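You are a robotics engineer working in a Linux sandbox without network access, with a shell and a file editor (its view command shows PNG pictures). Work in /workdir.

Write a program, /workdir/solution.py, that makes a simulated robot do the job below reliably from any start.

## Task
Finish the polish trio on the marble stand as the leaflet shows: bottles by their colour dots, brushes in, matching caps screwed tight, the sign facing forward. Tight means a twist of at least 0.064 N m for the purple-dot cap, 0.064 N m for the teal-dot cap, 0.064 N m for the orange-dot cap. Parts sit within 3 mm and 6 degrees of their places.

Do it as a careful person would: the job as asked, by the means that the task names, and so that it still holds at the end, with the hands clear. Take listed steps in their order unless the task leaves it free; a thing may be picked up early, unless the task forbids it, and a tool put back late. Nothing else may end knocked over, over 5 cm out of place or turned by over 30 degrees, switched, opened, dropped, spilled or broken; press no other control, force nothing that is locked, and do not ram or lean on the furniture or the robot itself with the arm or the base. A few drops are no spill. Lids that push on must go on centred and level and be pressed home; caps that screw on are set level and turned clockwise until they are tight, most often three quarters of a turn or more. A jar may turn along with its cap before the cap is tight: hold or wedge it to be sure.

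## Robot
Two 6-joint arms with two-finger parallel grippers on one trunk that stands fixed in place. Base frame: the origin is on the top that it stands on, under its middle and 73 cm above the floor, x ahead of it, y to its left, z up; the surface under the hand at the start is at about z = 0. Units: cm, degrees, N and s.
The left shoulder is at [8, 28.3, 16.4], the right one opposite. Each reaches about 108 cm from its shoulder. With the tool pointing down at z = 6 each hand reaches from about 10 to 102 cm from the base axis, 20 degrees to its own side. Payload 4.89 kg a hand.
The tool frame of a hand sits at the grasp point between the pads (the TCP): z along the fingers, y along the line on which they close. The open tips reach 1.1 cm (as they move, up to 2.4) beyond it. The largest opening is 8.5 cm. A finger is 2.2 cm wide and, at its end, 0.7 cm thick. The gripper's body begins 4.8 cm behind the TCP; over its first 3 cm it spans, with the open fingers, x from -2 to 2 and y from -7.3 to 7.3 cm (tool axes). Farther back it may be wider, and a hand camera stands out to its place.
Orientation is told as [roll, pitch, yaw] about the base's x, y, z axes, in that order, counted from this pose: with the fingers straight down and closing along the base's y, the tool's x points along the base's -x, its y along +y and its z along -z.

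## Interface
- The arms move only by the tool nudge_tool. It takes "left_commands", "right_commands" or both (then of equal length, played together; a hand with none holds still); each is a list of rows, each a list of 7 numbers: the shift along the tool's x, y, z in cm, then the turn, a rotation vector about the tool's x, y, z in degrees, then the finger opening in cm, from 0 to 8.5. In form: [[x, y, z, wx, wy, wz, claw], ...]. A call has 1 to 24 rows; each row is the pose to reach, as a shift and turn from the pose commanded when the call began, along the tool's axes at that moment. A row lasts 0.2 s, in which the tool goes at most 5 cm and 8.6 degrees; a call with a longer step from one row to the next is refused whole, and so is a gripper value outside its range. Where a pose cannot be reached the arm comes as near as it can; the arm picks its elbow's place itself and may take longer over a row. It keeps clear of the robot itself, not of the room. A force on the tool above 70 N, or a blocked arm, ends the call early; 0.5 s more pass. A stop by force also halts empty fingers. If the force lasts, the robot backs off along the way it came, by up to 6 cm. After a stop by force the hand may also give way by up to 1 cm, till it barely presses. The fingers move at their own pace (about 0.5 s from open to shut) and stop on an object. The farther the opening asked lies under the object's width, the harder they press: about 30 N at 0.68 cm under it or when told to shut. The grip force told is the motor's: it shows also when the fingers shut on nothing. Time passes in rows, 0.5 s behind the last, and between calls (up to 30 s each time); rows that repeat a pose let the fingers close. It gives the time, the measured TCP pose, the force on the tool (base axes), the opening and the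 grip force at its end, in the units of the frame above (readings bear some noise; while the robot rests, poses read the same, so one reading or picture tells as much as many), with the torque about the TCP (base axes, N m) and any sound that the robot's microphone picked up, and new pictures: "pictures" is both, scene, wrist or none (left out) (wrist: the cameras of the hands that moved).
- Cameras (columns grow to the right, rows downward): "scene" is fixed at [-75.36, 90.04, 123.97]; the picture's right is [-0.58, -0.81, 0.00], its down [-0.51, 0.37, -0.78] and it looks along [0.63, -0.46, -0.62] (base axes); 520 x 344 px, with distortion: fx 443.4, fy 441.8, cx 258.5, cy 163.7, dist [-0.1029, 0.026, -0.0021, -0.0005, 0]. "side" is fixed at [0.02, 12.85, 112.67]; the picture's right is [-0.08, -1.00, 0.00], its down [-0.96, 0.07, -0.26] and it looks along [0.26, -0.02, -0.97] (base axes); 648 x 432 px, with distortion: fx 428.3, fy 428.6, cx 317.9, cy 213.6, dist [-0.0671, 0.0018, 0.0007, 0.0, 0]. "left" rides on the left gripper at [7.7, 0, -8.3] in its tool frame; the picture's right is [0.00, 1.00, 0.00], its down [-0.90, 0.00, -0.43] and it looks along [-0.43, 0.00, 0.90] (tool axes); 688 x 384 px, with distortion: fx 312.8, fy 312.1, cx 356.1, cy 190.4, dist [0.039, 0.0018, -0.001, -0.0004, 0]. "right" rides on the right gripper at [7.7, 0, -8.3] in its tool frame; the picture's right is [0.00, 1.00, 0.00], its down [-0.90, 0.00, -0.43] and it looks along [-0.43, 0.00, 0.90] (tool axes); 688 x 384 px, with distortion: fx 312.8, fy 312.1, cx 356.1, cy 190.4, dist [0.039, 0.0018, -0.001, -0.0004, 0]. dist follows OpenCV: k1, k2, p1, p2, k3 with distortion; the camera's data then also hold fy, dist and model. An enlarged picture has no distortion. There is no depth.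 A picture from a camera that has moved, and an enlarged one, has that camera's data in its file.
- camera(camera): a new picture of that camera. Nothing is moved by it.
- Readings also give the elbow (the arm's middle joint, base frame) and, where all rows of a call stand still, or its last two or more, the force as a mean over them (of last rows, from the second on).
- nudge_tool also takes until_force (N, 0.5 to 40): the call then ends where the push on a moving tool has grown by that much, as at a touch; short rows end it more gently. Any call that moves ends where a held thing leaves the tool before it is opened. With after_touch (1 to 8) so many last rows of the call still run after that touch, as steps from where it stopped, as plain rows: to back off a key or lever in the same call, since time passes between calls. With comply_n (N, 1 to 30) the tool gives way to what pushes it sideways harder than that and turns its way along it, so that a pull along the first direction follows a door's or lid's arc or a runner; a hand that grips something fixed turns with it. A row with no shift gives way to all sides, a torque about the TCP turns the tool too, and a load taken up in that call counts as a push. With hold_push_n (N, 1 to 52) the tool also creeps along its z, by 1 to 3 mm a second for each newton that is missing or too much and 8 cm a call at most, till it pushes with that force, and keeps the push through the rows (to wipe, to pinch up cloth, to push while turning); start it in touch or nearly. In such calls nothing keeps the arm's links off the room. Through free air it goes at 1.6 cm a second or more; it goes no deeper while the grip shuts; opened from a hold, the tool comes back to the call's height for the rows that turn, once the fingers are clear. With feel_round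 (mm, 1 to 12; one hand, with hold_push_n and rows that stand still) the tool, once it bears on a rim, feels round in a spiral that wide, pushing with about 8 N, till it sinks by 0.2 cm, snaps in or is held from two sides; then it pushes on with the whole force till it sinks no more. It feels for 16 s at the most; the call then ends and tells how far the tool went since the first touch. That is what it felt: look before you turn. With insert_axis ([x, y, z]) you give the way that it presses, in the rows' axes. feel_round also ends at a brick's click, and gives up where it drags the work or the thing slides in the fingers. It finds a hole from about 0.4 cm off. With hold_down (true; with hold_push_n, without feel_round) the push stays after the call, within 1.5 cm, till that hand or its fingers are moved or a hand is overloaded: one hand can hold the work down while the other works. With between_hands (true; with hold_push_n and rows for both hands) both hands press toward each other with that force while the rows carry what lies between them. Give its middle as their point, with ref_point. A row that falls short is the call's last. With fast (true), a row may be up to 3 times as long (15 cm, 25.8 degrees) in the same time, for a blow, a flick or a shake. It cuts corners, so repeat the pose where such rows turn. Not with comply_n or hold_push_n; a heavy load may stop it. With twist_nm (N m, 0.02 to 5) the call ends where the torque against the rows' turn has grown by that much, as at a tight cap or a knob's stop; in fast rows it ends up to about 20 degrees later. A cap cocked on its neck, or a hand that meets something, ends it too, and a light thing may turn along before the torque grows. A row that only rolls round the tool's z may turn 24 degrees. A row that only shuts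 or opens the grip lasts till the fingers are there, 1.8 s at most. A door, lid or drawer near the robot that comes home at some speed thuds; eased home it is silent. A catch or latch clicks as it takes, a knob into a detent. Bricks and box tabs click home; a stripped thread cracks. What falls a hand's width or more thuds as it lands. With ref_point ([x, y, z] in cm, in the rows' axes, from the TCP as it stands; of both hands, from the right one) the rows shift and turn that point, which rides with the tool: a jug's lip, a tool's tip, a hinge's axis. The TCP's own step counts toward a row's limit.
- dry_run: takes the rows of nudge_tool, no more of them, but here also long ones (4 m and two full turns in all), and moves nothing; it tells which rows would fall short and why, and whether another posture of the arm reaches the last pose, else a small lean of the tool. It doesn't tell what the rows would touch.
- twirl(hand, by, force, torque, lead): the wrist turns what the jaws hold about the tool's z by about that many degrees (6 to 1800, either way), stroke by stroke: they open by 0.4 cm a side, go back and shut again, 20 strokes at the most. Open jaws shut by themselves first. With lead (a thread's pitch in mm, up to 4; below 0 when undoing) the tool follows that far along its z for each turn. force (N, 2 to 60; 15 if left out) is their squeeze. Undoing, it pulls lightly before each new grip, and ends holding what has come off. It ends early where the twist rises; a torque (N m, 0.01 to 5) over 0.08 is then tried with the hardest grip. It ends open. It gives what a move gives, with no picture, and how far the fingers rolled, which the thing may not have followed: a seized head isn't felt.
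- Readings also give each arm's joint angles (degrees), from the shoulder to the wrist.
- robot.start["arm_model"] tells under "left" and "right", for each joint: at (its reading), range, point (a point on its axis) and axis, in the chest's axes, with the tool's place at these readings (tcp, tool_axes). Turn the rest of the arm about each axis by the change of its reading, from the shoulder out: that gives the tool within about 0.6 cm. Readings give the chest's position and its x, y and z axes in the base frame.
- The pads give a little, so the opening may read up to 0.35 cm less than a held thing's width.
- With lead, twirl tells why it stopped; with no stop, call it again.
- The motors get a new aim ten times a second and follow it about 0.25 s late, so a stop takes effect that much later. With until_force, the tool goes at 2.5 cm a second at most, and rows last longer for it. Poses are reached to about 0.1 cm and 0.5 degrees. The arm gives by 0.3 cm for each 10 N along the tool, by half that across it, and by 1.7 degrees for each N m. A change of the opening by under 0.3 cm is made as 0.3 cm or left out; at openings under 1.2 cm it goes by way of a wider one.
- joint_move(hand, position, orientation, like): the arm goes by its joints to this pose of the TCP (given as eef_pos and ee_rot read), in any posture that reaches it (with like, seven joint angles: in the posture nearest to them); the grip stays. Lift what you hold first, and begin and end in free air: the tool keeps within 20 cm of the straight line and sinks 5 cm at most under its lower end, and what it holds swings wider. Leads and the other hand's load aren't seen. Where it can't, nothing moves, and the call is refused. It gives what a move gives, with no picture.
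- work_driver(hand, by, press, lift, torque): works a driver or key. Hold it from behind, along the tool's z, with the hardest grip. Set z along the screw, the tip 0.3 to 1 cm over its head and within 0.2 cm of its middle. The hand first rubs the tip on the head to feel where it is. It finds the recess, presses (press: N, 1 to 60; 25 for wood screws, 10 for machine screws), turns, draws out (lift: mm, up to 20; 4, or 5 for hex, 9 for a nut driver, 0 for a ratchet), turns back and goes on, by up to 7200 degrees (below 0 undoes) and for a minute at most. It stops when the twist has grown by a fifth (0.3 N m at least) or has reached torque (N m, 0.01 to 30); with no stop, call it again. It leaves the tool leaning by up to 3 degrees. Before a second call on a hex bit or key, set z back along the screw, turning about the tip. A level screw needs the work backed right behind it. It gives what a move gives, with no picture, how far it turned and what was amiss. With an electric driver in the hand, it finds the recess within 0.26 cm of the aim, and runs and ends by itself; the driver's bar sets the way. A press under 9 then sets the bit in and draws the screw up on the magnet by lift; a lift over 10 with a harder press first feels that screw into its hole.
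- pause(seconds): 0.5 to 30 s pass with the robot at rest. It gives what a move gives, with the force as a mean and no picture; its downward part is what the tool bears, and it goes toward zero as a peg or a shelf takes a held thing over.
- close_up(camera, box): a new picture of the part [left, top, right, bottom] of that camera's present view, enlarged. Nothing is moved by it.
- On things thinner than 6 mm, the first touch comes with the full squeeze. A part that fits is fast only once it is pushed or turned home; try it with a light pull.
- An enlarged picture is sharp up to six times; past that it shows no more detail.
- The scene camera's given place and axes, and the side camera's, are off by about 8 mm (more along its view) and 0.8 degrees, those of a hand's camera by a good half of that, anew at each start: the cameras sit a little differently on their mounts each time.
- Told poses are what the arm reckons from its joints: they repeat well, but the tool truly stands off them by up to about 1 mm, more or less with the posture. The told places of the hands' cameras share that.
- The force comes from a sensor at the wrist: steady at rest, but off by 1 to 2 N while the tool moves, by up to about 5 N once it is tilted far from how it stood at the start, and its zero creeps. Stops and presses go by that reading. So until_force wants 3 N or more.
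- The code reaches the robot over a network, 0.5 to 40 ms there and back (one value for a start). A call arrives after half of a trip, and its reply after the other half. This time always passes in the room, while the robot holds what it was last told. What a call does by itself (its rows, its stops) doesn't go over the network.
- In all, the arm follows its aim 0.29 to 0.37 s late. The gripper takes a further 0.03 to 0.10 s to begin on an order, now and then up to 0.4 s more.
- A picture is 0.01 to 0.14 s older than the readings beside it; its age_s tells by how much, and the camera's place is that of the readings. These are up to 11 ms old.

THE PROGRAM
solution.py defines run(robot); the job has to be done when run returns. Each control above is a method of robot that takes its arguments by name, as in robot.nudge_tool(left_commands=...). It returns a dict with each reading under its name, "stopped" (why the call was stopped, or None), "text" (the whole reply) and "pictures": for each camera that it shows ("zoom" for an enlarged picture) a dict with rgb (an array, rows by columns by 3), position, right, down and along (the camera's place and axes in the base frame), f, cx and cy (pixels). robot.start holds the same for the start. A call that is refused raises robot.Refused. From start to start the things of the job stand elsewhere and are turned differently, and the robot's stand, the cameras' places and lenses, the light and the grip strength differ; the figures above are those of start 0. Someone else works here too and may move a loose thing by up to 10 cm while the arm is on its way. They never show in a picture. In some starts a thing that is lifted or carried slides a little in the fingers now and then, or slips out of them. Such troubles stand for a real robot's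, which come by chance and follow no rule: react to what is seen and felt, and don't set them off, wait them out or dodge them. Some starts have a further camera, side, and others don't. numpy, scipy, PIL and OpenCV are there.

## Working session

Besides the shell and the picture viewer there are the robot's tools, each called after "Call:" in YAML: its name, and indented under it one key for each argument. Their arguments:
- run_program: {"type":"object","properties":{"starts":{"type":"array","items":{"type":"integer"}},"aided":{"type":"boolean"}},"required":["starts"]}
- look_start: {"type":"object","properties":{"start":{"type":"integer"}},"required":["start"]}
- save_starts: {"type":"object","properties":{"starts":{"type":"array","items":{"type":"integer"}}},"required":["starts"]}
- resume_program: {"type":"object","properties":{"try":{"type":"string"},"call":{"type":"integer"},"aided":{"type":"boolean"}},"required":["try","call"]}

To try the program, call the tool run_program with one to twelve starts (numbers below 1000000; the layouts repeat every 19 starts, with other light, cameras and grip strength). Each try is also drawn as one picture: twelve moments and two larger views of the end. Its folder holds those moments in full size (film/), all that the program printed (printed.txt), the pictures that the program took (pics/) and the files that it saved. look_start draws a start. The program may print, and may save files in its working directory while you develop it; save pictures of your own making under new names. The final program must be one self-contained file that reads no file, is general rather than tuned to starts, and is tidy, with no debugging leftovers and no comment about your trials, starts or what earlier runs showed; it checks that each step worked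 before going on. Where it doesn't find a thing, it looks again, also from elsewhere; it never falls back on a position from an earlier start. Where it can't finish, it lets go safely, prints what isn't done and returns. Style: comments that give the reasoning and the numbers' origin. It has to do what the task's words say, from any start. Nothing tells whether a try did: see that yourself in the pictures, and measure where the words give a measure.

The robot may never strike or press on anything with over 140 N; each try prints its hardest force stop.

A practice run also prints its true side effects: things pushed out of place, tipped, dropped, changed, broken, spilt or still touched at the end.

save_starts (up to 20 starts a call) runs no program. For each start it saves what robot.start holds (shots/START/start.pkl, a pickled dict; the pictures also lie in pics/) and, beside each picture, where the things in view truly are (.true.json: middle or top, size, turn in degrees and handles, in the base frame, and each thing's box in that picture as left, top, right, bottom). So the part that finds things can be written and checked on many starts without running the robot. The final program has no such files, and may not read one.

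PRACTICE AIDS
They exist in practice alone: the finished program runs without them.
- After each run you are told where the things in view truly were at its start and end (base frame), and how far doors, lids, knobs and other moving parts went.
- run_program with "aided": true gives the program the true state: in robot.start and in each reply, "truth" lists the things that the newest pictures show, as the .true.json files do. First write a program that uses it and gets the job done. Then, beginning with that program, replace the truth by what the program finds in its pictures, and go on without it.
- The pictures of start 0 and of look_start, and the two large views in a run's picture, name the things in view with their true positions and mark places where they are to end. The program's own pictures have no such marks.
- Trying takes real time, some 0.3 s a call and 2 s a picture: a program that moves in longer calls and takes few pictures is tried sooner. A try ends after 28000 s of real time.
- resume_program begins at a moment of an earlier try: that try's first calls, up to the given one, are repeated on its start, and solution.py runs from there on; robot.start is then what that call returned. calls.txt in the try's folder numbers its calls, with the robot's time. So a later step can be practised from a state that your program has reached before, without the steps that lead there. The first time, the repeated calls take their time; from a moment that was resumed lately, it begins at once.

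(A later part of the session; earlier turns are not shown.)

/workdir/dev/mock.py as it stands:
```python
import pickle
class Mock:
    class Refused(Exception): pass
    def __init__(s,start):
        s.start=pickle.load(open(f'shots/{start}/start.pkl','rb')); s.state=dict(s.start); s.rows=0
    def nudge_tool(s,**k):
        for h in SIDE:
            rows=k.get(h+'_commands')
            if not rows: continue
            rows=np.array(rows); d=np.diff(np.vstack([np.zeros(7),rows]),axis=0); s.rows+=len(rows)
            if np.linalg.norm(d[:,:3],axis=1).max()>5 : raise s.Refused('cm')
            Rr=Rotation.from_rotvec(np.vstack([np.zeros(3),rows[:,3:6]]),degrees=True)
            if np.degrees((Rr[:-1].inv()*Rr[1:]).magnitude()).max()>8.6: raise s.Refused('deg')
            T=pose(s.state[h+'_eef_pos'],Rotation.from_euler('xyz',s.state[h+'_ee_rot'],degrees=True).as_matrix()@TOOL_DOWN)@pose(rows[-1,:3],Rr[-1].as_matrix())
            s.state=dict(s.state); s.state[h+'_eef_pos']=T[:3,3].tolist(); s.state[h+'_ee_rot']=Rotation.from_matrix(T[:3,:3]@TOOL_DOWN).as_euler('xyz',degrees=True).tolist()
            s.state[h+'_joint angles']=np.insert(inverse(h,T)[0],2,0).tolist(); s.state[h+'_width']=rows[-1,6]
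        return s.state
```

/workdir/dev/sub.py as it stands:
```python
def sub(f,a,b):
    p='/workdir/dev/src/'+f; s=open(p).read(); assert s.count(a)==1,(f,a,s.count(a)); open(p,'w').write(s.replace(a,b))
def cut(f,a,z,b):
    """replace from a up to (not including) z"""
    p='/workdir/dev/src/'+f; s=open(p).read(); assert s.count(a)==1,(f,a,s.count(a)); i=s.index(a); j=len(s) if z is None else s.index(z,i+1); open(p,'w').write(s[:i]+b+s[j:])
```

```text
[489 1077s]    fit orange cap n=3 q=0.81 mid=[29.95 -0.71  7.5 ] tilt=0 yaw=0.0 0.9s TRUE orange-dot cap d=[0.05 0.01 0.  ] yaw -125.0 tilt 0
[495 1088s]    fit teal bottle n=3 q=0.98 mid=[29.96  4.95  3.92] tilt=0 yaw=84.7 1.1s TRUE open polish bottle d=[0.04 0.05 0.18] yaw 175.0 tilt 0
[513 1126s]    fit teal bottle n=3 q=0.98 mid=[30.07  4.93  4.01] tilt=0 yaw=0.7 1.0s TRUE open polish bottle d=[-0.07  0.07  0.09] yaw -179.0 tilt 0
[520 1140s]    fit orange bottle n=3 q=1.00 mid=[29.97 -0.73  4.  ] tilt=0 yaw=86.2 1.1s TRUE open polish bottle d=[0.03 0.03 0.1 ] yaw 85.0 tilt 0
[537 1170s]    fit orange bottle n=3 q=0.98 mid=[30.06 -0.62  4.  ] tilt=0 yaw=90.4 1.0s TRUE open polish bottle d=[-0.06  0.02  0.1 ] yaw 89.0 tilt 0
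[543 1180s]    fit purple bottle n=3 q=0.99 mid=[29.98 10.51  4.01] tilt=0 yaw=87.4 0.9s TRUE open polish bottle d=[ 0.02 -0.01  0.09] yaw 85.0 tilt 0
[559 1209s]    fit purple bottle n=3 q=0.97 mid=[30.02 10.55  4.  ] tilt=0 yaw=177.3 0.9s TRUE open polish bottle d=[-0.02  0.05  0.1 ] yaw 88.0 tilt 0
[576 1240s]    fit purple bottle n=3 q=0.99 mid=[30.04 10.5   4.03] tilt=0 yaw=-179.2 0.9s TRUE open polish bottle d=[-0.04 -0.    0.07] yaw 91.0 tilt 0
[576 1240s] choose 0.2s ('sign', 0, 'seat', 'left')
[582 1249s]    fit sign n=3 q=1.00 mid=[41.98 26.09  6.3 ] tilt=0 yaw=-6.9 0.2s TRUE header sign d=[0.02 0.11 0.1 ] yaw -97.0 tilt 0
[582 1249s] MOVE sign -> seat left score=5.05 lean 0/0 open 2.3 grasp [ 0.   -0.   10.93] target [33.97  4.99  1.39]
[585 1254s]    stays True off=0.06 q=0.88 TRUE header sign d=[0.02 0.11 0.1 ] yaw -97.0 tilt 0
[590 1262s]    inhand grip w=0.33 f=16.6 dtool=[ 0.09  0.02 -0.09] tilt exp 0 TRUE header sign d=[0.03 0.08 0.09] yaw -97.0 tilt 0
[592 1266s]    inhand lifted w=0.28 f=17.0 dtool=[ 0.09 -0.02 -0.04] tilt exp 0 TRUE header sign d=[-0.01  0.09  0.04] yaw -97.0 tilt 0
[594 1268s]    inhand hover w=0.28 f=17.2 dtool=[0.07 0.02 0.02] tilt exp 0 TRUE header sign d=[ 0.02  0.07 -0.02] yaw -90.0 tilt 0
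[600 1281s]    inhand down w=0.28 f=16.6 dtool=[ 0.04  0.01 -0.09] tilt exp 0 TRUE header sign d=[0.01 0.04 0.09] yaw -90.0 tilt 0
[600 1281s]    lowered short=-0.04 force=[-0.2, -0.1, 0.9]
[608 1292s]    fit sign n=3 q=0.99 mid=[33.97  4.95  7.07] tilt=0 yaw=0.6 0.2s TRUE header sign d=[-0.07  0.05  0.13] yaw -90.0 tilt 0
The polish trio is finished.
[609 1296s] END cpu 100

start 35: the program ran to its end; ended at 1305 s after 584 calls; force stops 0; side effects: none; picture: runs/017_start35/film.png
truly, at the start (base frame, cm): open polish bottle middle [38.7, 1.0, 3.1], turned -133.0 degrees; polish brush middle [35.5, -27.2, 4.4], turned -101.0 degrees; open polish bottle middle [38.7, 13.3, 3.3], turned -88.0 degrees; open polish bottle middle [6.2, -6.0, 2.7], turned 72.0 degrees; header sign middle [43.2, 9.5, 6.4], turned -90.0 degrees; purple-dot cap middle [28.2, -25.5, 2.5], turned -101.0 degrees; teal-dot cap middle [21.7, -29.1, 1.6], turned -66.0 degrees; orange-dot cap middle [19.6, -36.1, 1.6], turned 128.0 degrees; swatch stick middle [39.8, 29.8, 1.8], turned -89.0 degrees; leaflet middle [59.5, -6.5, 13.3], turned -93.0 degrees; bottle board middle [36.2, 9.5, 1.3], turned -90.0 degrees; swatch stick middle [36.2, 29.8, 1.8], turned -90.0 degrees; swatch stick middle [32.6, 29.8, 1.8], turned -91.0 degrees; swatch stick middle [29.3, 29.8, 1.8], turned -89.0 degrees; stick rest middle [31.0, 30.0, 0.8], turned -90.0 degrees; leaflet middle [58.4, 51.5, 13.3], turned -90.0 degrees
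truly, at the end (base frame, cm): open polish bottle middle [30.0, -4.4, 4.1], turned 179.0 degrees; polish brush middle [30.0, -4.4, 5.3], turned -55.0 degrees; open polish bottle middle [30.0, -10.0, 4.1], turned -91.0 degrees; open polish bottle middle [30.1, -15.6, 4.1], turned 89.0 degrees; header sign middle [33.9, -10.0, 7.2], turned -90.0 degrees; purple-dot cap middle [30.0, -4.4, 7.5], turned 64.0 degrees; teal-dot cap middle [30.0, -10.0, 7.5], turned -131.0 degrees; orange-dot cap middle [30.1, -15.6, 7.5], turned -138.0 degrees
lt=0 yaw=-2.9 1.0s TRUE open polish bottle d=[-0.03 -0.02  0.21] yaw -95.0 tilt 0
[496 1134s]    fit teal bottle n=3 q=0.97 mid=[ 30.05 -10.     4.  ] tilt=0 yaw=-91.6 1.1s TRUE open polish bottle d=[-0.05  0.    0.1 ] yaw -91.0 tilt 0
[503 1150s]    fit orange bottle n=3 q=0.99 mid=[ 30.12 -15.6    3.97] tilt=0 yaw=-3.8 1.0s TRUE open polish bottle d=[-0.12 -0.    0.13] yaw 85.0 tilt 0
[521 1188s]    fit orange bottle n=3 q=0.99 mid=[ 30.18 -15.61   4.02] tilt=0 yaw=89.3 1.0s TRUE open polish bottle d=[-0.08  0.01  0.08] yaw 89.0 tilt 0
[527 1198s]    fit purple bottle n=3 q=0.99 mid=[30.05 -4.36  4.  ] tilt=0 yaw=85.1 1.1s TRUE open polish bottle d=[-0.05 -0.04  0.1 ] yaw 174.0 tilt 0
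[540 1228s]    fit purple bottle n=3 q=0.98 mid=[30.06 -4.37  4.  ] tilt=0 yaw=89.0 1.0s TRUE open polish bottle d=[-0.06 -0.03  0.1 ] yaw 179.0 tilt 0
[540 1228s] choose 0.2s ('sign', 0, 'seat', 'left')
[546 1240s]    fit sign n=3 q=0.93 mid=[43.12  9.56  6.45] tilt=0 yaw=-0.0 0.3s TRUE header sign d=[ 0.08 -0.06 -0.05] yaw -90.0 tilt 0
[546 1240s] MOVE sign -> seat left score=5.08 lean 0/0 open 2.3 grasp [ 0.   -0.   10.93] target [ 34.02 -10.02   1.4 ]
[549 1245s]    stays False off=0.45 q=0.57 TRUE header sign d=[ 0.08 -0.06 -0.05] yaw -90.0 tilt 0
[555 1253s]    fit sign n=3 q=1.00 mid=[43.36  9.47  6.24] tilt=0 yaw=0.2 0.2s TRUE header sign d=[-0.16  0.03  0.16] yaw -90.0 tilt 0
Trying again: the sign: it is no longer where it was
[555 1253s] choose 0.2s ('sign', 0, 'seat', 'left')
[555 1253s] MOVE sign -> seat left score=4.98 lean 0/0 open 2.3 grasp [ 0.   -0.   10.93] target [ 34.02 -10.02   1.4 ]
[558 1258s]    stays True off=0.07 q=0.82 TRUE header sign d=[-0.16  0.03  0.16] yaw -90.0 tilt 0
[564 1268s]    inhand grip w=0.29 f=16.9 dtool=[-0.05 -0.03 -0.17] tilt exp 0 TRUE header sign d=[-0.03 -0.05  0.17] yaw -90.0 tilt 0
[566 1272s]    inhand lifted w=0.29 f=17.1 dtool=[-0.05 -0.03 -0.09] tilt exp 0 TRUE header sign d=[-0.03 -0.05  0.09] yaw -90.0 tilt 0
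[568 1275s]    inhand hover w=0.29 f=17.1 dtool=[ 0.02 -0.04 -0.09] tilt exp 0 TRUE header sign d=[-0.04  0.02  0.09] yaw -90.0 tilt 0
[575 1288s]    inhand down w=0.29 f=16.8 dtool=[-0.02 -0.05 -0.14] tilt exp 0 TRUE header sign d=[-0.05 -0.02  0.14] yaw -90.0 tilt 0
[575 1288s]    lowered short=-0.09 force=[0.1, 0.6, 0.9]
[583 1300s]    fit sign n=3 q=0.99 mid=[ 34.07 -10.06   7.07] tilt=0 yaw=0.0 0.3s TRUE header sign d=[-0.17  0.06  0.13] yaw -90.0 tilt 0
The polish trio is finished.
[584 1305s] END cpu 108

start 36: the program ran to its end; ended at 2262 s after 1226 calls; force stops 0; side effects: none; picture: runs/017_start36/film.png
truly, at the start (base frame, cm): open polish bottle middle [28.6, 4.7, 3.3], turned -135.0 degrees; polish brush middle [30.8, -32.0, 4.4], turned -118.0 degrees; open polish bottle middle [27.4, 14.6, 3.3], turned -103.0 degrees; polish brush middle [28.9, -35.7, 4.4], turned -118.0 degrees; open polish bottle middle [12.4, 3.6, 1.5], turned -109.0 degrees; polish brush middle [26.9, -39.4, 4.4], turned -118.0 degrees; header sign middle [34.8, 9.5, 6.4], turned -97.0 degrees; purple-dot cap middle [30.2, -21.6, 1.0], turned -149.0 degrees; teal-dot cap middle [10.5, -24.1, 1.0], turned 152.0 degrees; orange-dot cap middle [13.7, -33.0, 1.6], turned -80.0 degrees; swatch stick middle [34.9, 29.8, 1.8], turned -89.0 degrees; leaflet middle [55.0, -10.9, 13.3], turned -87.0 degrees; swatch stick middle [31.3, 29.8, 1.8], turned -90.0 degrees; leaflet middle [53.4, 51.5, 13.3], turned -90.0 degrees; swatch stick middle [27.6, 29.8, 1.8], turned -91.0 degrees; bottle board middle [27.9, 10.3, 1.3], turned -97.0 degrees
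truly, at the end (base frame, cm): open polish bottle middle [25.0, -4.4, 4.1], turned 176.0 degrees; polish brush middle [25.1, -4.3, 5.3], turned -111.0 degrees; open polish bottle middle [25.0, -10.0, 4.1], turned -96.0 degrees; polish brush middle [25.0, -15.5, 5.3], turned -73.0 degrees; open polish bottle middle [25.0, -15.5, 4.1], turned -90.0 degrees; polish brush middle [25.0, -10.0, 5.3], turned -19.0 degrees; header sign middle [34.8, 9.5, 6.4], turned -97.0 degrees; purple-dot cap middle [25.0, -4.4, 7.5], turned -54.0 degrees; teal-dot cap middle [25.0, -10.0, 7.5], turned 65.0 degrees; orange-dot cap middle [13.7, -32.9, 1.6], turned -82.0 degrees
 90
[1112 2080s]    fit cap n=4 q=0.98 mid=[ 13.6  -32.88   1.61] tilt=90 yaw=10.3 0.7s TRUE orange-dot cap d=[ 0.1  -0.02 -0.01] yaw -82.0 tilt 90
[1114 2084s]    fit cap n=5 q=0.98 mid=[ 13.62 -32.88   1.6 ] tilt=90 yaw=10.3 0.9s TRUE orange-dot cap d=[ 0.08 -0.02 -0.  ] yaw -82.0 tilt 90
Trying again: the cap: the fingers shut to 1.24 cm, not 1.96 cm
[1132 2115s] survey 8
[1149 2140s]    calibrate n=5 misfit=0.041 stand=[25.95 -9.98  0.02] yaw=-0.24 e=[-0.05  0.52  0.13]
[1170 2165s] stand ['orange', 'teal', 'purple'] {'right': (array([25.95, -9.98,  0.02]), np.float64(-0.24)), 'left': (array([25.96, -9.98,  0.01]), np.float64(0.05))}
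[1176 2174s]    fit sign n=3 q=1.00 mid=[34.8   9.5   6.26] tilt=0 yaw=-7.3 0.3s TRUE header sign d=[-0.   -0.    0.14] yaw -97.0 tilt 0
[1182 2183s]    fit purple bottle n=3 q=0.96 mid=[24.94 -4.36  4.02] tilt=0 yaw=-4.6 1.2s TRUE open polish bottle d=[ 0.06 -0.04  0.08] yaw 176.0 tilt 0
[1189 2196s]    fit teal bottle n=3 q=0.97 mid=[24.97 -9.97  4.02] tilt=0 yaw=-6.2 1.2s TRUE open polish bottle d=[ 0.03 -0.03  0.08] yaw -96.0 tilt 0
[1195 2206s]    fit orange bottle n=3 q=0.98 mid=[ 24.9  -15.5    4.02] tilt=0 yaw=0.8 0.9s TRUE open polish bottle d=[0.1  0.   0.08] yaw -90.0 tilt 0
[1201 2214s]    fit brush n=3 q=0.77 mid=[ 24.99 -15.46   5.26] tilt=0 yaw=0.0 0.4s TRUE polish brush d=[ 0.01 -0.04  0.04] yaw -73.0 tilt 0
[1207 2223s]    fit purple cap n=3 q=0.84 mid=[24.95 -4.34  7.56] tilt=0 yaw=0.0 0.8s TRUE purple-dot cap d=[ 0.05 -0.06 -0.06] yaw -54.0 tilt 0
[1213 2232s]    fit teal cap n=3 q=0.79 mid=[24.95 -9.96  7.51] tilt=0 yaw=0.0 0.9s TRUE teal-dot cap d=[ 0.05 -0.04 -0.01] yaw 65.0 tilt 0
[1220 2245s]    fit cap n=3 q=0.98 mid=[ 13.63 -32.87   1.62] tilt=90 yaw=10.4 0.6s TRUE orange-dot cap d=[ 0.07 -0.03 -0.02] yaw -82.0 tilt 90
[1222 2249s]    fit cap n=4 q=0.98 mid=[ 13.62 -32.88   1.62] tilt=90 yaw=10.3 0.6s TRUE orange-dot cap d=[ 0.08 -0.02 -0.02] yaw -82.0 tilt 90
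[1224 2252s]    fit cap n=5 q=0.98 mid=[ 13.62 -32.88   1.63] tilt=90 yaw=10.2 0.7s TRUE orange-dot cap d=[ 0.08 -0.02 -0.03] yaw -82.0 tilt 90
[1224 2252s] searched sign ['sign']
[1224 2252s] searched bottle ['purple bottle', 'teal bottle', 'orange bottle']
[1224 2252s] searched cap ['purple cap', 'teal cap', 'cap']
[1224 2252s] searched brush ['brush', 'brush', 'brush']
Not done: the cap for the orange bottle; straightening the teal bottle; straightening the orange bottle; straightening the purple bottle; the sign
[1226 2262s] END cpu 254

start 37: the program ran to its end; ended at 1235 s after 586 calls; force stops 0; side effects: none; picture: runs/017_start37/film.png
truly, at the start (base frame, cm): open polish bottle middle [30.3, 19.9, 3.3], turned 45.0 degrees; polish brush middle [39.1, -18.4, 4.4], turned -88.0 degrees; open polish bottle middle [29.4, 27.5, 3.3], turned -133.0 degrees; polish brush middle [39.3, -22.6, 4.4], turned -88.0 degrees; open polish bottle middle [12.3, 1.9, 2.7], turned -156.0 degrees; polish brush middle [39.4, -26.8, 4.4], turned -88.0 degrees; header sign middle [39.5, 21.2, 6.4], turned -100.0 degrees; purple-dot cap middle [36.1, -10.9, 1.0], turned -104.0 degrees; teal-dot cap middle [19.8, -18.4, 1.0], turned -67.0 degrees; orange-dot cap middle [27.9, -28.1, 1.6], turned 109.0 degrees; leaflet middle [60.3, -5.9, 13.3], turned -82.0 degrees; swatch stick middle [39.8, 39.8, 1.8], turned -89.0 degrees; swatch stick middle [36.2, 39.8, 1.8], turned -90.0 degrees; swatch stick middle [32.6, 39.8, 1.8], turned -91.0 degrees; swatch stick middle [29.3, 39.8, 1.8], turned -89.0 degrees; stick rest middle [31.0, 40.0, 0.8], turned -90.0 degrees
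truly, at the end (base frame, cm): open polish bottle middle [29.9, 5.6, 4.1], turned -1.0 degrees; polish brush middle [29.9, 5.6, 5.3], turned -46.0 degrees; open polish bottle middle [29.9, 0.0, 4.1], turned 179.0 degrees; polish brush middle [29.9, -5.5, 5.3], turned -45.0 degrees; open polish bottle middle [29.9, -5.6, 4.1], turned -91.0 degrees; polish brush middle [29.8, 0.0, 5.3], turned -74.0 degrees; header sign middle [33.8, 0.1, 7.2], turned -90.0 degrees; purple-dot cap middle [29.9, 5.6, 7.5], turned -122.0 degrees; teal-dot cap middle [29.9, 0.0, 7.5], turned -121.0 degrees; orange-dot cap middle [29.9, -5.6, 7.5], turned -141.0 degrees
8 f=34.5 dtool=[-0.09  0.05  0.02] tilt exp 0 TRUE purple-dot cap d=[ 0.09  0.05 -0.02] yaw 58.0 tilt 1
[470 989s]    lowered short=0.12 force=[0.1, 0.1, 0.3]
   [471] twirl: fingers rolled: 497.0 | strokes: 5 | stopped: the twist at the wrist rose to the torque asked for
[479 1036s]    fit purple cap n=3 q=0.86 mid=[29.85  5.55  7.55] tilt=0 yaw=0.0 0.8s TRUE purple-dot cap d=[ 0.05  0.05 -0.05] yaw -126.0 tilt 0
[486 1047s]    fit teal bottle n=3 q=0.96 mid=[29.92 -0.05  4.03] tilt=0 yaw=-4.1 1.1s TRUE open polish bottle d=[-0.02  0.05  0.07] yaw 175.0 tilt 0
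[503 1079s]    fit teal bottle n=3 q=0.97 mid=[29.86  0.    4.02] tilt=0 yaw=90.0 1.1s TRUE open polish bottle d=[ 0.04 -0.    0.08] yaw 179.0 tilt 0
[510 1093s]    fit orange bottle n=3 q=0.98 mid=[29.91 -5.67  4.  ] tilt=0 yaw=85.5 1.0s TRUE open polish bottle d=[0.09 0.07 0.1 ] yaw -95.0 tilt 0
[527 1122s]    fit orange bottle n=3 q=0.98 mid=[29.88 -5.61  4.02] tilt=0 yaw=90.4 1.0s TRUE open polish bottle d=[0.02 0.01 0.08] yaw -91.0 tilt 0
[533 1132s]    fit purple bottle n=3 q=0.99 mid=[29.81  5.53  4.02] tilt=0 yaw=-3.8 1.0s TRUE open polish bottle d=[0.09 0.07 0.08] yaw -5.0 tilt 0
[549 1163s]    fit purple bottle n=3 q=0.99 mid=[29.82  5.53  4.04] tilt=0 yaw=88.7 1.0s TRUE open polish bottle d=[0.08 0.07 0.06] yaw -1.0 tilt 0
[549 1163s] choose 0.2s ('sign', 0, 'seat', 'right')
[557 1184s]    fit sign n=3 q=0.99 mid=[39.52 21.13  6.25] tilt=0 yaw=-9.9 0.2s TRUE header sign d=[-0.02  0.07  0.15] yaw -100.0 tilt 0
[557 1184s] MOVE sign -> seat right score=5.05 lean 0/0 open 2.3 grasp [ 0.   -0.   10.93] target [33.87 -0.03  1.42]
[560 1191s]    stays True off=0.13 q=0.99 TRUE header sign d=[-0.02  0.07  0.15] yaw -100.0 tilt 0
[566 1200s]    inhand grip w=0.27 f=29.8 dtool=[-0.06  0.02 -0.11] tilt exp 0 TRUE header sign d=[-0.01  0.06  0.11] yaw -100.0 tilt 0
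[568 1204s]    inhand lifted w=0.27 f=29.6 dtool=[-0.07 -0.   -0.11] tilt exp 0 TRUE header sign d=[0.01 0.07 0.11] yaw -99.0 tilt 0
[570 1206s]    inhand hover w=0.27 f=29.5 dtool=[-0.05 -0.   -0.04] tilt exp 0 TRUE header sign d=[0.   0.05 0.04] yaw -91.0 tilt 0
[577 1219s]    inhand down w=0.27 f=29.7 dtool=[-0.14  0.05 -0.09] tilt exp 0 TRUE header sign d=[-0.05  0.14  0.09] yaw -90.0 tilt 0
[577 1219s]    lowered short=-0.06 force=[0.2, -0.2, 1.5]
[585 1230s]    fit sign n=3 q=0.99 mid=[33.85  0.08  7.06] tilt=0 yaw=-0.5 0.3s TRUE header sign d=[-0.05  0.02  0.14] yaw -90.0 tilt 0
The polish trio is finished.
[586 1235s] END cpu 100
```

```bash
cd /workdir
python3 dev/sum.py 017 | cut -c1-170 | uniq -c | cut -c5-
```

```text
  1 == 017_start22 (L3) moves=16 feel=1 surveys=2 rolled=[537, 509, 537] [720 1461s] END cpu 83 ['The polish trio is finished.']
  1    Trying again: the teal bottle is gone: the fingers shut to 2.16 cm, not 2.9 cm
  3    Trying again: the sign: it does not sit in its place
  1 == 017_start23 (L4) moves=16 feel=6 surveys=1 rolled=[544, 551, 511] [628 1328s] END cpu 93 ['The polish trio is finished.']
  2    Trying again: the sign: it does not sit in its place
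  1 == 017_start25 (L6) moves=18 feel=2 surveys=3 rolled=[512, 543, 552] [833 1615s] END cpu 121 ['The polish trio is finished.']
  1    [34] nudge_tool stopped: stopped in row 10 (right hand): the arm was blocked; the commanded pose is now the measured one
  1    Trying again: the teal bottle is gone: it is no longer where it was
  2    Trying again: the sign: it is no longer where it was
  1    Trying again: the sign: it does not sit in its place
  1    Trying again: the sign: it is no longer where it was
  1    badfit [804 1566s]    fit sign n=3 q=0.97 mid=[28.61  4.94  6.87] tilt=0 yaw=-0.1 0.2s TRUE header sign d=[0.09 0.06 0.33] yaw -90.0 tilt 2
  1 == 017_start26 (L7) moves=17 feel=1 surveys=1 rolled=[513, 559, 513] [660 1371s] END cpu 120 ['The polish trio is finished.']
  2    Trying again: the sign: it does not sit in its place
  1 == 017_start27 (L8) moves=17 feel=2 surveys=1 rolled=[509, 536, 540] [695 1533s] END cpu 123 ['The polish trio is finished.']
  1 == 017_start28 (L9) moves=28 feel=1 surveys=4 rolled=[557, 526, 540] [1260 2458s] END cpu 252 ['The polish trio is finished.']
  7    Trying again: the teal cap: the fingers shut to 1.29 cm, not 1.96 cm
  3    Trying again: the teal cap: the fingers shut to 1.25 cm, not 1.96 cm
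  1 == 017_start31 (L12) moves=13 feel=1 surveys=1 rolled=[537, 526, 509] [536 1176s] END cpu 82 ['The polish trio is finished.']
  1    slide [480 1066s] MOVE sign -> seat right down w 0.35 [-0.43 -0.03 -0.11]
  1    Trying again: the sign: it does not sit in its place
  1 == 017_start32 (L13) moves=20 feel=2 surveys=9 rolled=[529, 512, 551] [1544 2812s] END cpu 296 ['Not done: the brush for the teal bottle; the cap for the teal bottle; str
  1    slide [183 332s] MOVE orange bottle -> lay down right hover w 2.93 [-0.02 -0.07  0.33]
  2    Trying again: the purple cap: no free way
  1    Trying again: the purple cap: the fingers shut to 1.27 cm, not 1.96 cm
  1    Trying again: the purple cap: the arm did not arrive: None
  1    badfit [684 1410s]    fit teal bottle n=3 q=0.97 mid=[29.85 -4.88  4.03] tilt=10 yaw=179.1 1.0s TRUE open polish bottle d=[ 0.05 -0.12  0.07] yaw 1.0 tilt 0
  1    Trying again: the teal bottle is not in its pocket
  1    badfit [791 1564s]    fit teal bottle n=3 q=0.97 mid=[29.94 -4.88  4.02] tilt=12 yaw=-177.7 0.9s TRUE open polish bottle d=[-0.04 -0.12  0.08] yaw 1.0 tilt 0
  1    badfit [818 1627s]    fit teal bottle n=3 q=0.84 mid=[30.  -5.2  3.9] tilt=14 yaw=-2.3 1.2s TRUE open polish bottle d=[ 0.  -0.2  0.5] yaw -90.0 tilt 12
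  1    Trying again: the teal bottle: it does not sit in its place
  1    slide [979 1898s] MOVE teal bottle -> seat right hover w 2.96 [0.05 0.05 0.38]
  1    Trying again: no cap is in reach
  1    badfit [1077 2064s]    fit brush n=3 q=0.67 mid=[30.53 -4.87  5.06] tilt=0 yaw=0.0 0.5s TRUE polish brush d=[-0.53 -0.13  0.24] yaw -134.0 tilt 0
  1    badfit [1118 2132s]    fit teal bottle n=4 q=0.78 mid=[29.94 -4.98  3.33] tilt=0 yaw=87.1 1.2s TRUE open polish bottle d=[ 0.06 -0.02  0.77] yaw -90.0 tilt 0
  1    badfit [1120 2137s]    fit teal bottle n=5 q=0.80 mid=[29.97 -5.    3.54] tilt=0 yaw=87.9 1.5s TRUE open polish bottle d=[ 0.03 -0.    0.56] yaw -90.0 tilt 0
  4    Trying again: no brush is in reach
  1 == 017_start34 (L15) moves=14 feel=4 surveys=1 rolled=[496, 547, 512] [609 1296s] END cpu 100 ['The polish trio is finished.']
  1 == 017_start35 (L16) moves=15 feel=0 surveys=1 rolled=[555, 509, 519] [584 1305s] END cpu 108 ['The polish trio is finished.']
  1    Trying again: the sign: it is no longer where it was
  1 == 017_start36 (L17) moves=25 feel=1 surveys=5 rolled=[555, 527] [1226 2262s] END cpu 254 ['Not done: the cap for the orange bottle; straightening the teal bottle; straig
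  6    Trying again: the cap: the fingers shut to 1.24 cm, not 1.96 cm
  1    Trying again: the cap: the fingers shut to 2.96 cm, not 3.66 cm
  1    Trying again: the cap: the fingers shut to 2.92 cm, not 3.66 cm
  5    Trying again: the cap: the fingers shut to 1.24 cm, not 1.96 cm
  1 == 017_start37 (L18) moves=14 feel=2 surveys=1 rolled=[513, 558, 497] [586 1235s] END cpu 100 ['The polish trio is finished.']
  1    slide [112 198s] MOVE teal bottle -> seat left lifted w 2.93 [0.06 0.05 0.37]
```

```bash
cd /workdir; ls dev dev/src; wc -l dev/src/*; cat dev/build.sh; cat dev/debug.py; cat dev/show.sh; cat dev/sum.py
```

```text
dev:
a.png
b.png
base.py
bfit.pkl
build.sh
cal0.py
collect.py
data.py
debug.py
exp_head.py
kin0.py
lib.py
m0.png
m1.png
m2.png
mm.py
mock.py
mont.py
plan_test.py
post.py
shape.py
shape2.py
show.sh
src
src_v1
sub.py
sum.py
summ.py
t.py
t2.py

dev/src:
00_head.py
05_dims.py
10_geometry.py
20_arm.py
30_room.py
40_rig.py
50_view.py
55_stand.py
60_survey.py
65_fit.py
70_parts.py
75_plan.py
80_scout.py
85_handler.py
90_job.py
   12 dev/src/00_head.py
   14 dev/src/05_dims.py
  101 dev/src/10_geometry.py
  107 dev/src/20_arm.py
   86 dev/src/30_room.py
  169 dev/src/40_rig.py
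  117 dev/src/50_view.py
   62 dev/src/55_stand.py
   82 dev/src/60_survey.py
  109 dev/src/65_fit.py
  155 dev/src/70_parts.py
  170 dev/src/75_plan.py
  227 dev/src/80_scout.py
  156 dev/src/85_handler.py
  191 dev/src/90_job.py
 1758 total
#!/bin/bash
# build.sh [debug|study]
cd /workdir/dev
cat src/*.py > ../solution.py
[ "$1" = study ] && echo "STUDY = 1" >> ../solution.py
[ -n "$1" ] && cat debug.py >> ../solution.py
python3 -c "exec(open('/workdir/solution.py').read())" && wc -l ../solution.py


# ======================= DEV ONLY =======================
import pickle as _pk, time as _tm, traceback as _tb
np.set_printoptions(precision=2, suppress=True, linewidth=200)
class _Proxy:
    def __init__(self, robot):
        self._r = robot; self.start = robot.start; self.Refused = robot.Refused
        self.truth = {}; self.n = 0; self.t = 0; self.last_truth = []; self.LOG = []
    def __getattr__(self, name):
        f = getattr(self._r, name)
        def call(**kw):
            r = f(**kw); self.n += 1
            self.t = r.get('time_s', self.t)
            if r.get('truth') is not None and r.get('pictures'): self.last_truth = r['truth']
            if r.get('stopped') and 'changed by as much' not in r['stopped'] and name != 'twirl': print(f'   [{self.n}] {name} stopped: {r["stopped"]}')
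            if name == 'twirl' and not hasattr(_Proxy, 'k'): _Proxy.k = 1; print('KEYS', list(r))
            if name == 'twirl' or 'feel_round' in kw:
                print(f'   [{self.n}] {name}:', ' | '.join(l for l in r['text'].split('\n') if not any(k in l for k in ('joint', 'elbow', 'chest', 'eef', 'ee_rot', 'force:', 'torque:', 'truth', 'head pan', 'commanded pose', 'time_s', 'right_width', 'left_width')))[:600])
            for l in r['text'].split('\n'):
                if 'sound' in l.lower() or 'microphone' in l.lower(): print(f'   [{self.n}] SOUND', l[:200])
            return r
        return call
_P = None
_NAMES = {'bottle': 'polish bottle', 'cap': 'dot cap', 'brush': 'brush', 'sign': 'header sign'}
def _true(kind, near):
    c = [t for t in _P.last_truth if _NAMES[kind.name] in t['name'] and 'rack' not in t['name']]
    if not c: return None
    return min(c, key=lambda t: np.linalg.norm(np.array(t['centre']) - near))
def _ts(t, mid):
    return '' if t is None else f"TRUE {t['name']} d={np.array(t['centre']) - mid} yaw {t['yaw']} tilt {t.get('tilt')}"
def _wrap(cls, name, after=None, before=None):
    f = getattr(cls, name)
    def g(self, *a, **k):
        if before: before(self, *a, **k)
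        t0 = _tm.process_time()
        r = f(self, *a, **k)
        if after: after(self, r, _tm.process_time() - t0, *a, **k)
        return r
    setattr(cls, name, g)
def _say(*a): print(f'[{_P.n} {_P.t:.0f}s]', *a)
def _pack(v):
    return dict(png=cv2.imencode('.png', v.rgb)[1], open=cv2.imencode('.png', v.open)[1], told=v.told, focal=v.focal, centre=v.centre, boxes=v.boxes, error=v.eye.error, white=v.eye.white)
_lastfit = {}
def _fit_before(self, views, floor): _lastfit['guess'] = self.at
def _fit_after(self, r, dt, views, floor):
    t = _true(self.kind, self.middle)
    _say(f'   fit {self} n={len(views)} q={r:.2f} mid={self.middle} tilt={tilt(self.at):.0f} yaw={heading(self.at[:3,0]):.1f} {dt:.1f}s', _ts(t, self.middle))
    _P.LOG.append(dict(tag='fit', n=_P.n, kind=self.kind.name, colour=self.colour, guess=_lastfit['guess'], floor=floor, at=self.at, q=r, true=t, views=[_pack(v) for v in views]))
_wrap(Part, 'fit', _fit_after, _fit_before)
def _stays_after(self, r, dt, view):
    seen = refine([view], self.pieces, self.at, FINE, np.vstack([view.camera[:3, :2], np.zeros((3, 2))]))
    _say(f'   stays {r} off={gap(seen, self.at)[0]:.2f} q={match([view], self.pieces, seen):.2f}', _ts(_true(self.kind, self.middle), self.middle))
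    _P.LOG.append(dict(tag='stays', n=_P.n, kind=self.kind.name, colour=self.colour, at=self.at, r=r, views=[_pack(view)]))
_wrap(Part, 'stays', _stays_after)
_wrap(Scout, 'find_stand', lambda s, r, dt, v: _say('stand', s.dots, {h: (s.stands[h][:3, 3], round(heading(s.stands[h][:3, 0]), 2)) for h in s.stands}))
_cal = calibrate
def calibrate(eye, sightings):
    r = _cal(eye, sightings)
    _say(f'   calibrate n={len(sightings)} misfit={r[1]:.3f} stand={r[0][:3,3]} yaw={heading(r[0][:3,0]):.2f} e={eye.error[:3,3]}')
    _P.LOG.append(dict(tag='cal', n=_P.n, S=[(v.told, v.focal, v.centre, p) for v, p in sightings]))
    return r
_wrap(Scout, 'survey', lambda s, r, dt, **k: (_say('survey', len(r)), _P.LOG.append(dict(tag='survey', n=_P.n, views=[_pack(v) for v in r]))))
_wrap(Scout, 'search', lambda s, r, dt, kind, *a: _say('searched', kind.name, [str(p) for p in s.known(kind)]))
_wrap(Scout, 'map_clutter', lambda s, r, dt, v: _P.LOG.append(dict(tag='room', n=_P.n, clutter=s.room.clutter.astype('f2'), boxes={str(k) + ('' if isinstance(k, str) else str(id(k))): b for k, b in s.room.boxes.items()})))
_wrap(Job, 'choose', lambda s, r, dt, *a: _say(f'choose {dt:.1f}s', r and (str(r[0]), r[1], r[2].goal.name, r[2].hand)))
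def _move_before(s, part, plan):
    _say(f'MOVE {part} -> {plan.goal.name} {plan.hand} score={plan.score:.2f} lean {lean(part.at @ plan.grasp):.0f}/{lean(plan.target @ plan.grasp):.0f} open {plan.opening:.1f} grasp {plan.grasp[:3,3]} target {plan.target[:3,3]}' + (f' side {plan.sidestep}' if plan.sidestep.any() else ''))
    _lastfit['held'] = (part, plan)
_wrap(Handler, 'move', None, _move_before)
def _inhand(rig, what):
    if 'held' not in _lastfit or not (len(rig.load[_lastfit['held'][1].hand]) or what == 'grip'): return
    part, plan = _lastfit['held']; h = plan.hand
    tool = rig.tool(h); at = tool @ np.linalg.inv(plan.grasp); mid = placed(at, Z[None] * part.kind.half)[0]
    r = _P.camera(camera=h); t = _true(part.kind, mid)
    d = None if t is None else (np.array(t['centre']) - mid) @ tool[:3, :3]
    _say(f'   inhand {what} w={rig.width(h)} f={rig.state[h + "_grasp_force"]} dtool={d} tilt exp {tilt(at):.0f}', _ts(t, mid))
    P = dict(r['pictures'][h]); P['png'] = cv2.imencode('.png', P.pop('rgb'))[1]
    _P.LOG.append(dict(tag='inhand', n=_P.n, what=what, kind=part.kind.name, colour=part.colour, hand=h, tool=tool, grasp=plan.grasp, true=t, pic=P, width=rig.width(h), error=_J.scout.eyes[h].error, white=_J.scout.eyes[h].white))
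if 'STUDY' in globals():
    _wrap(Handler, 'clasp', lambda s, r, dt, *a: _inhand(s.rig, 'grip'))
    _wrap(Handler, 'pick', lambda s, r, dt, *a: _inhand(s.rig, 'lifted'))
    _wrap(Rig, 'travel', lambda s, r, dt, h, g: len(s.load[h]) and _inhand(s, 'hover'))
    _wrap(Handler, 'lower', lambda s, r, dt, *a: (_inhand(s.rig, 'down'), _lastfit.pop('held', 0)))
_wrap(Handler, 'lower', lambda s, r, dt, part, plan: _say(f'   lowered short={r:.2f} force={s.rig.state[plan.hand + "_force"]}'))
_J = None
def _keep(s, r, dt, robot):
    global _J
    _J = s
_wrap(Job, '__init__', _keep)
_run = run
def run(robot):
    global _P
    _P = _Proxy(robot)
    try: _run(_P)
    except Exception: print(_tb.format_exc())
    finally:
        _say('END cpu', round(_tm.process_time()))
        _pk.dump(_P.LOG, open('log.pkl', 'wb'))
#!/bin/bash
# show.sh run [grep -v pattern]
grep -v "${2:-inhand \(grip\|lifted\|hover\)\|stays True\|choose}" /workdir/runs/$1/printed.txt | sed 's/TRUE [a-z -]* d=/T/' | cut -c1-${3:-190}
"""sum.py RUNPREFIX: one-line summary per try + anomalies"""
import glob,re,sys,numpy as np
for d in sorted(glob.glob(f'/workdir/runs/{sys.argv[1]}*'),key=lambda d:int(d.split('start')[1])):
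    L=open(d+'/printed.txt').read().split('\n'); s=int(d.split('start')[1])
    moves=[l for l in L if ' MOVE ' in l]; end=[l for l in L if 'END' in l]
    print(f"== {d.split('/')[-1]} (L{s%19}) moves={len(moves)} feel={sum('first touch' in l for l in L)} surveys={sum('] survey' in l for l in L)} rolled={[int(float(x)) for l in L for x in re.findall(r'rolled: (\S+)',l)]}",end[-1] if end else '',[l for l in L if l.startswith(('The polish','Not done'))])
    prev=None; mv=''; tb=False
    for l in L:
        if 'Traceback' in l: tb=True
        if ' MOVE ' in l: mv=l.split(' score')[0]; said=0
        m=re.search(r'inhand (\w+) w=(\S+) f=(\S+) dtool=\[(.*?)\]',l)
        if m:
            v=np.array(m[4].split(),float)
            if m[1]=='grip': prev=v
            elif prev is not None and np.abs(v-prev).max()>.3: print('   slide',mv,m[1],'w',m[2],(v-prev).round(2)); prev=v
        m=re.search(r'fit (.*?) n=(\d) q=(\S+) .* tilt=(\d+) .*TRUE.* d=\[(.*?)\] yaw \S+ tilt (\d+)',l)
        if m and float(m[3])>.6:
            v=np.array(m[5].split(),float)
            if np.abs(v).max()>.3 or abs(int(m[4])-int(m[6]))>6: print('   badfit',l.strip()[:170])
        if tb and l.strip() or l.startswith(('Trying','Looking')) or 'SOUND' in l or ('stopped:' in l and 'sank' not in l and 'torque asked' not in l): print('  ',l.strip()[:200])
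```

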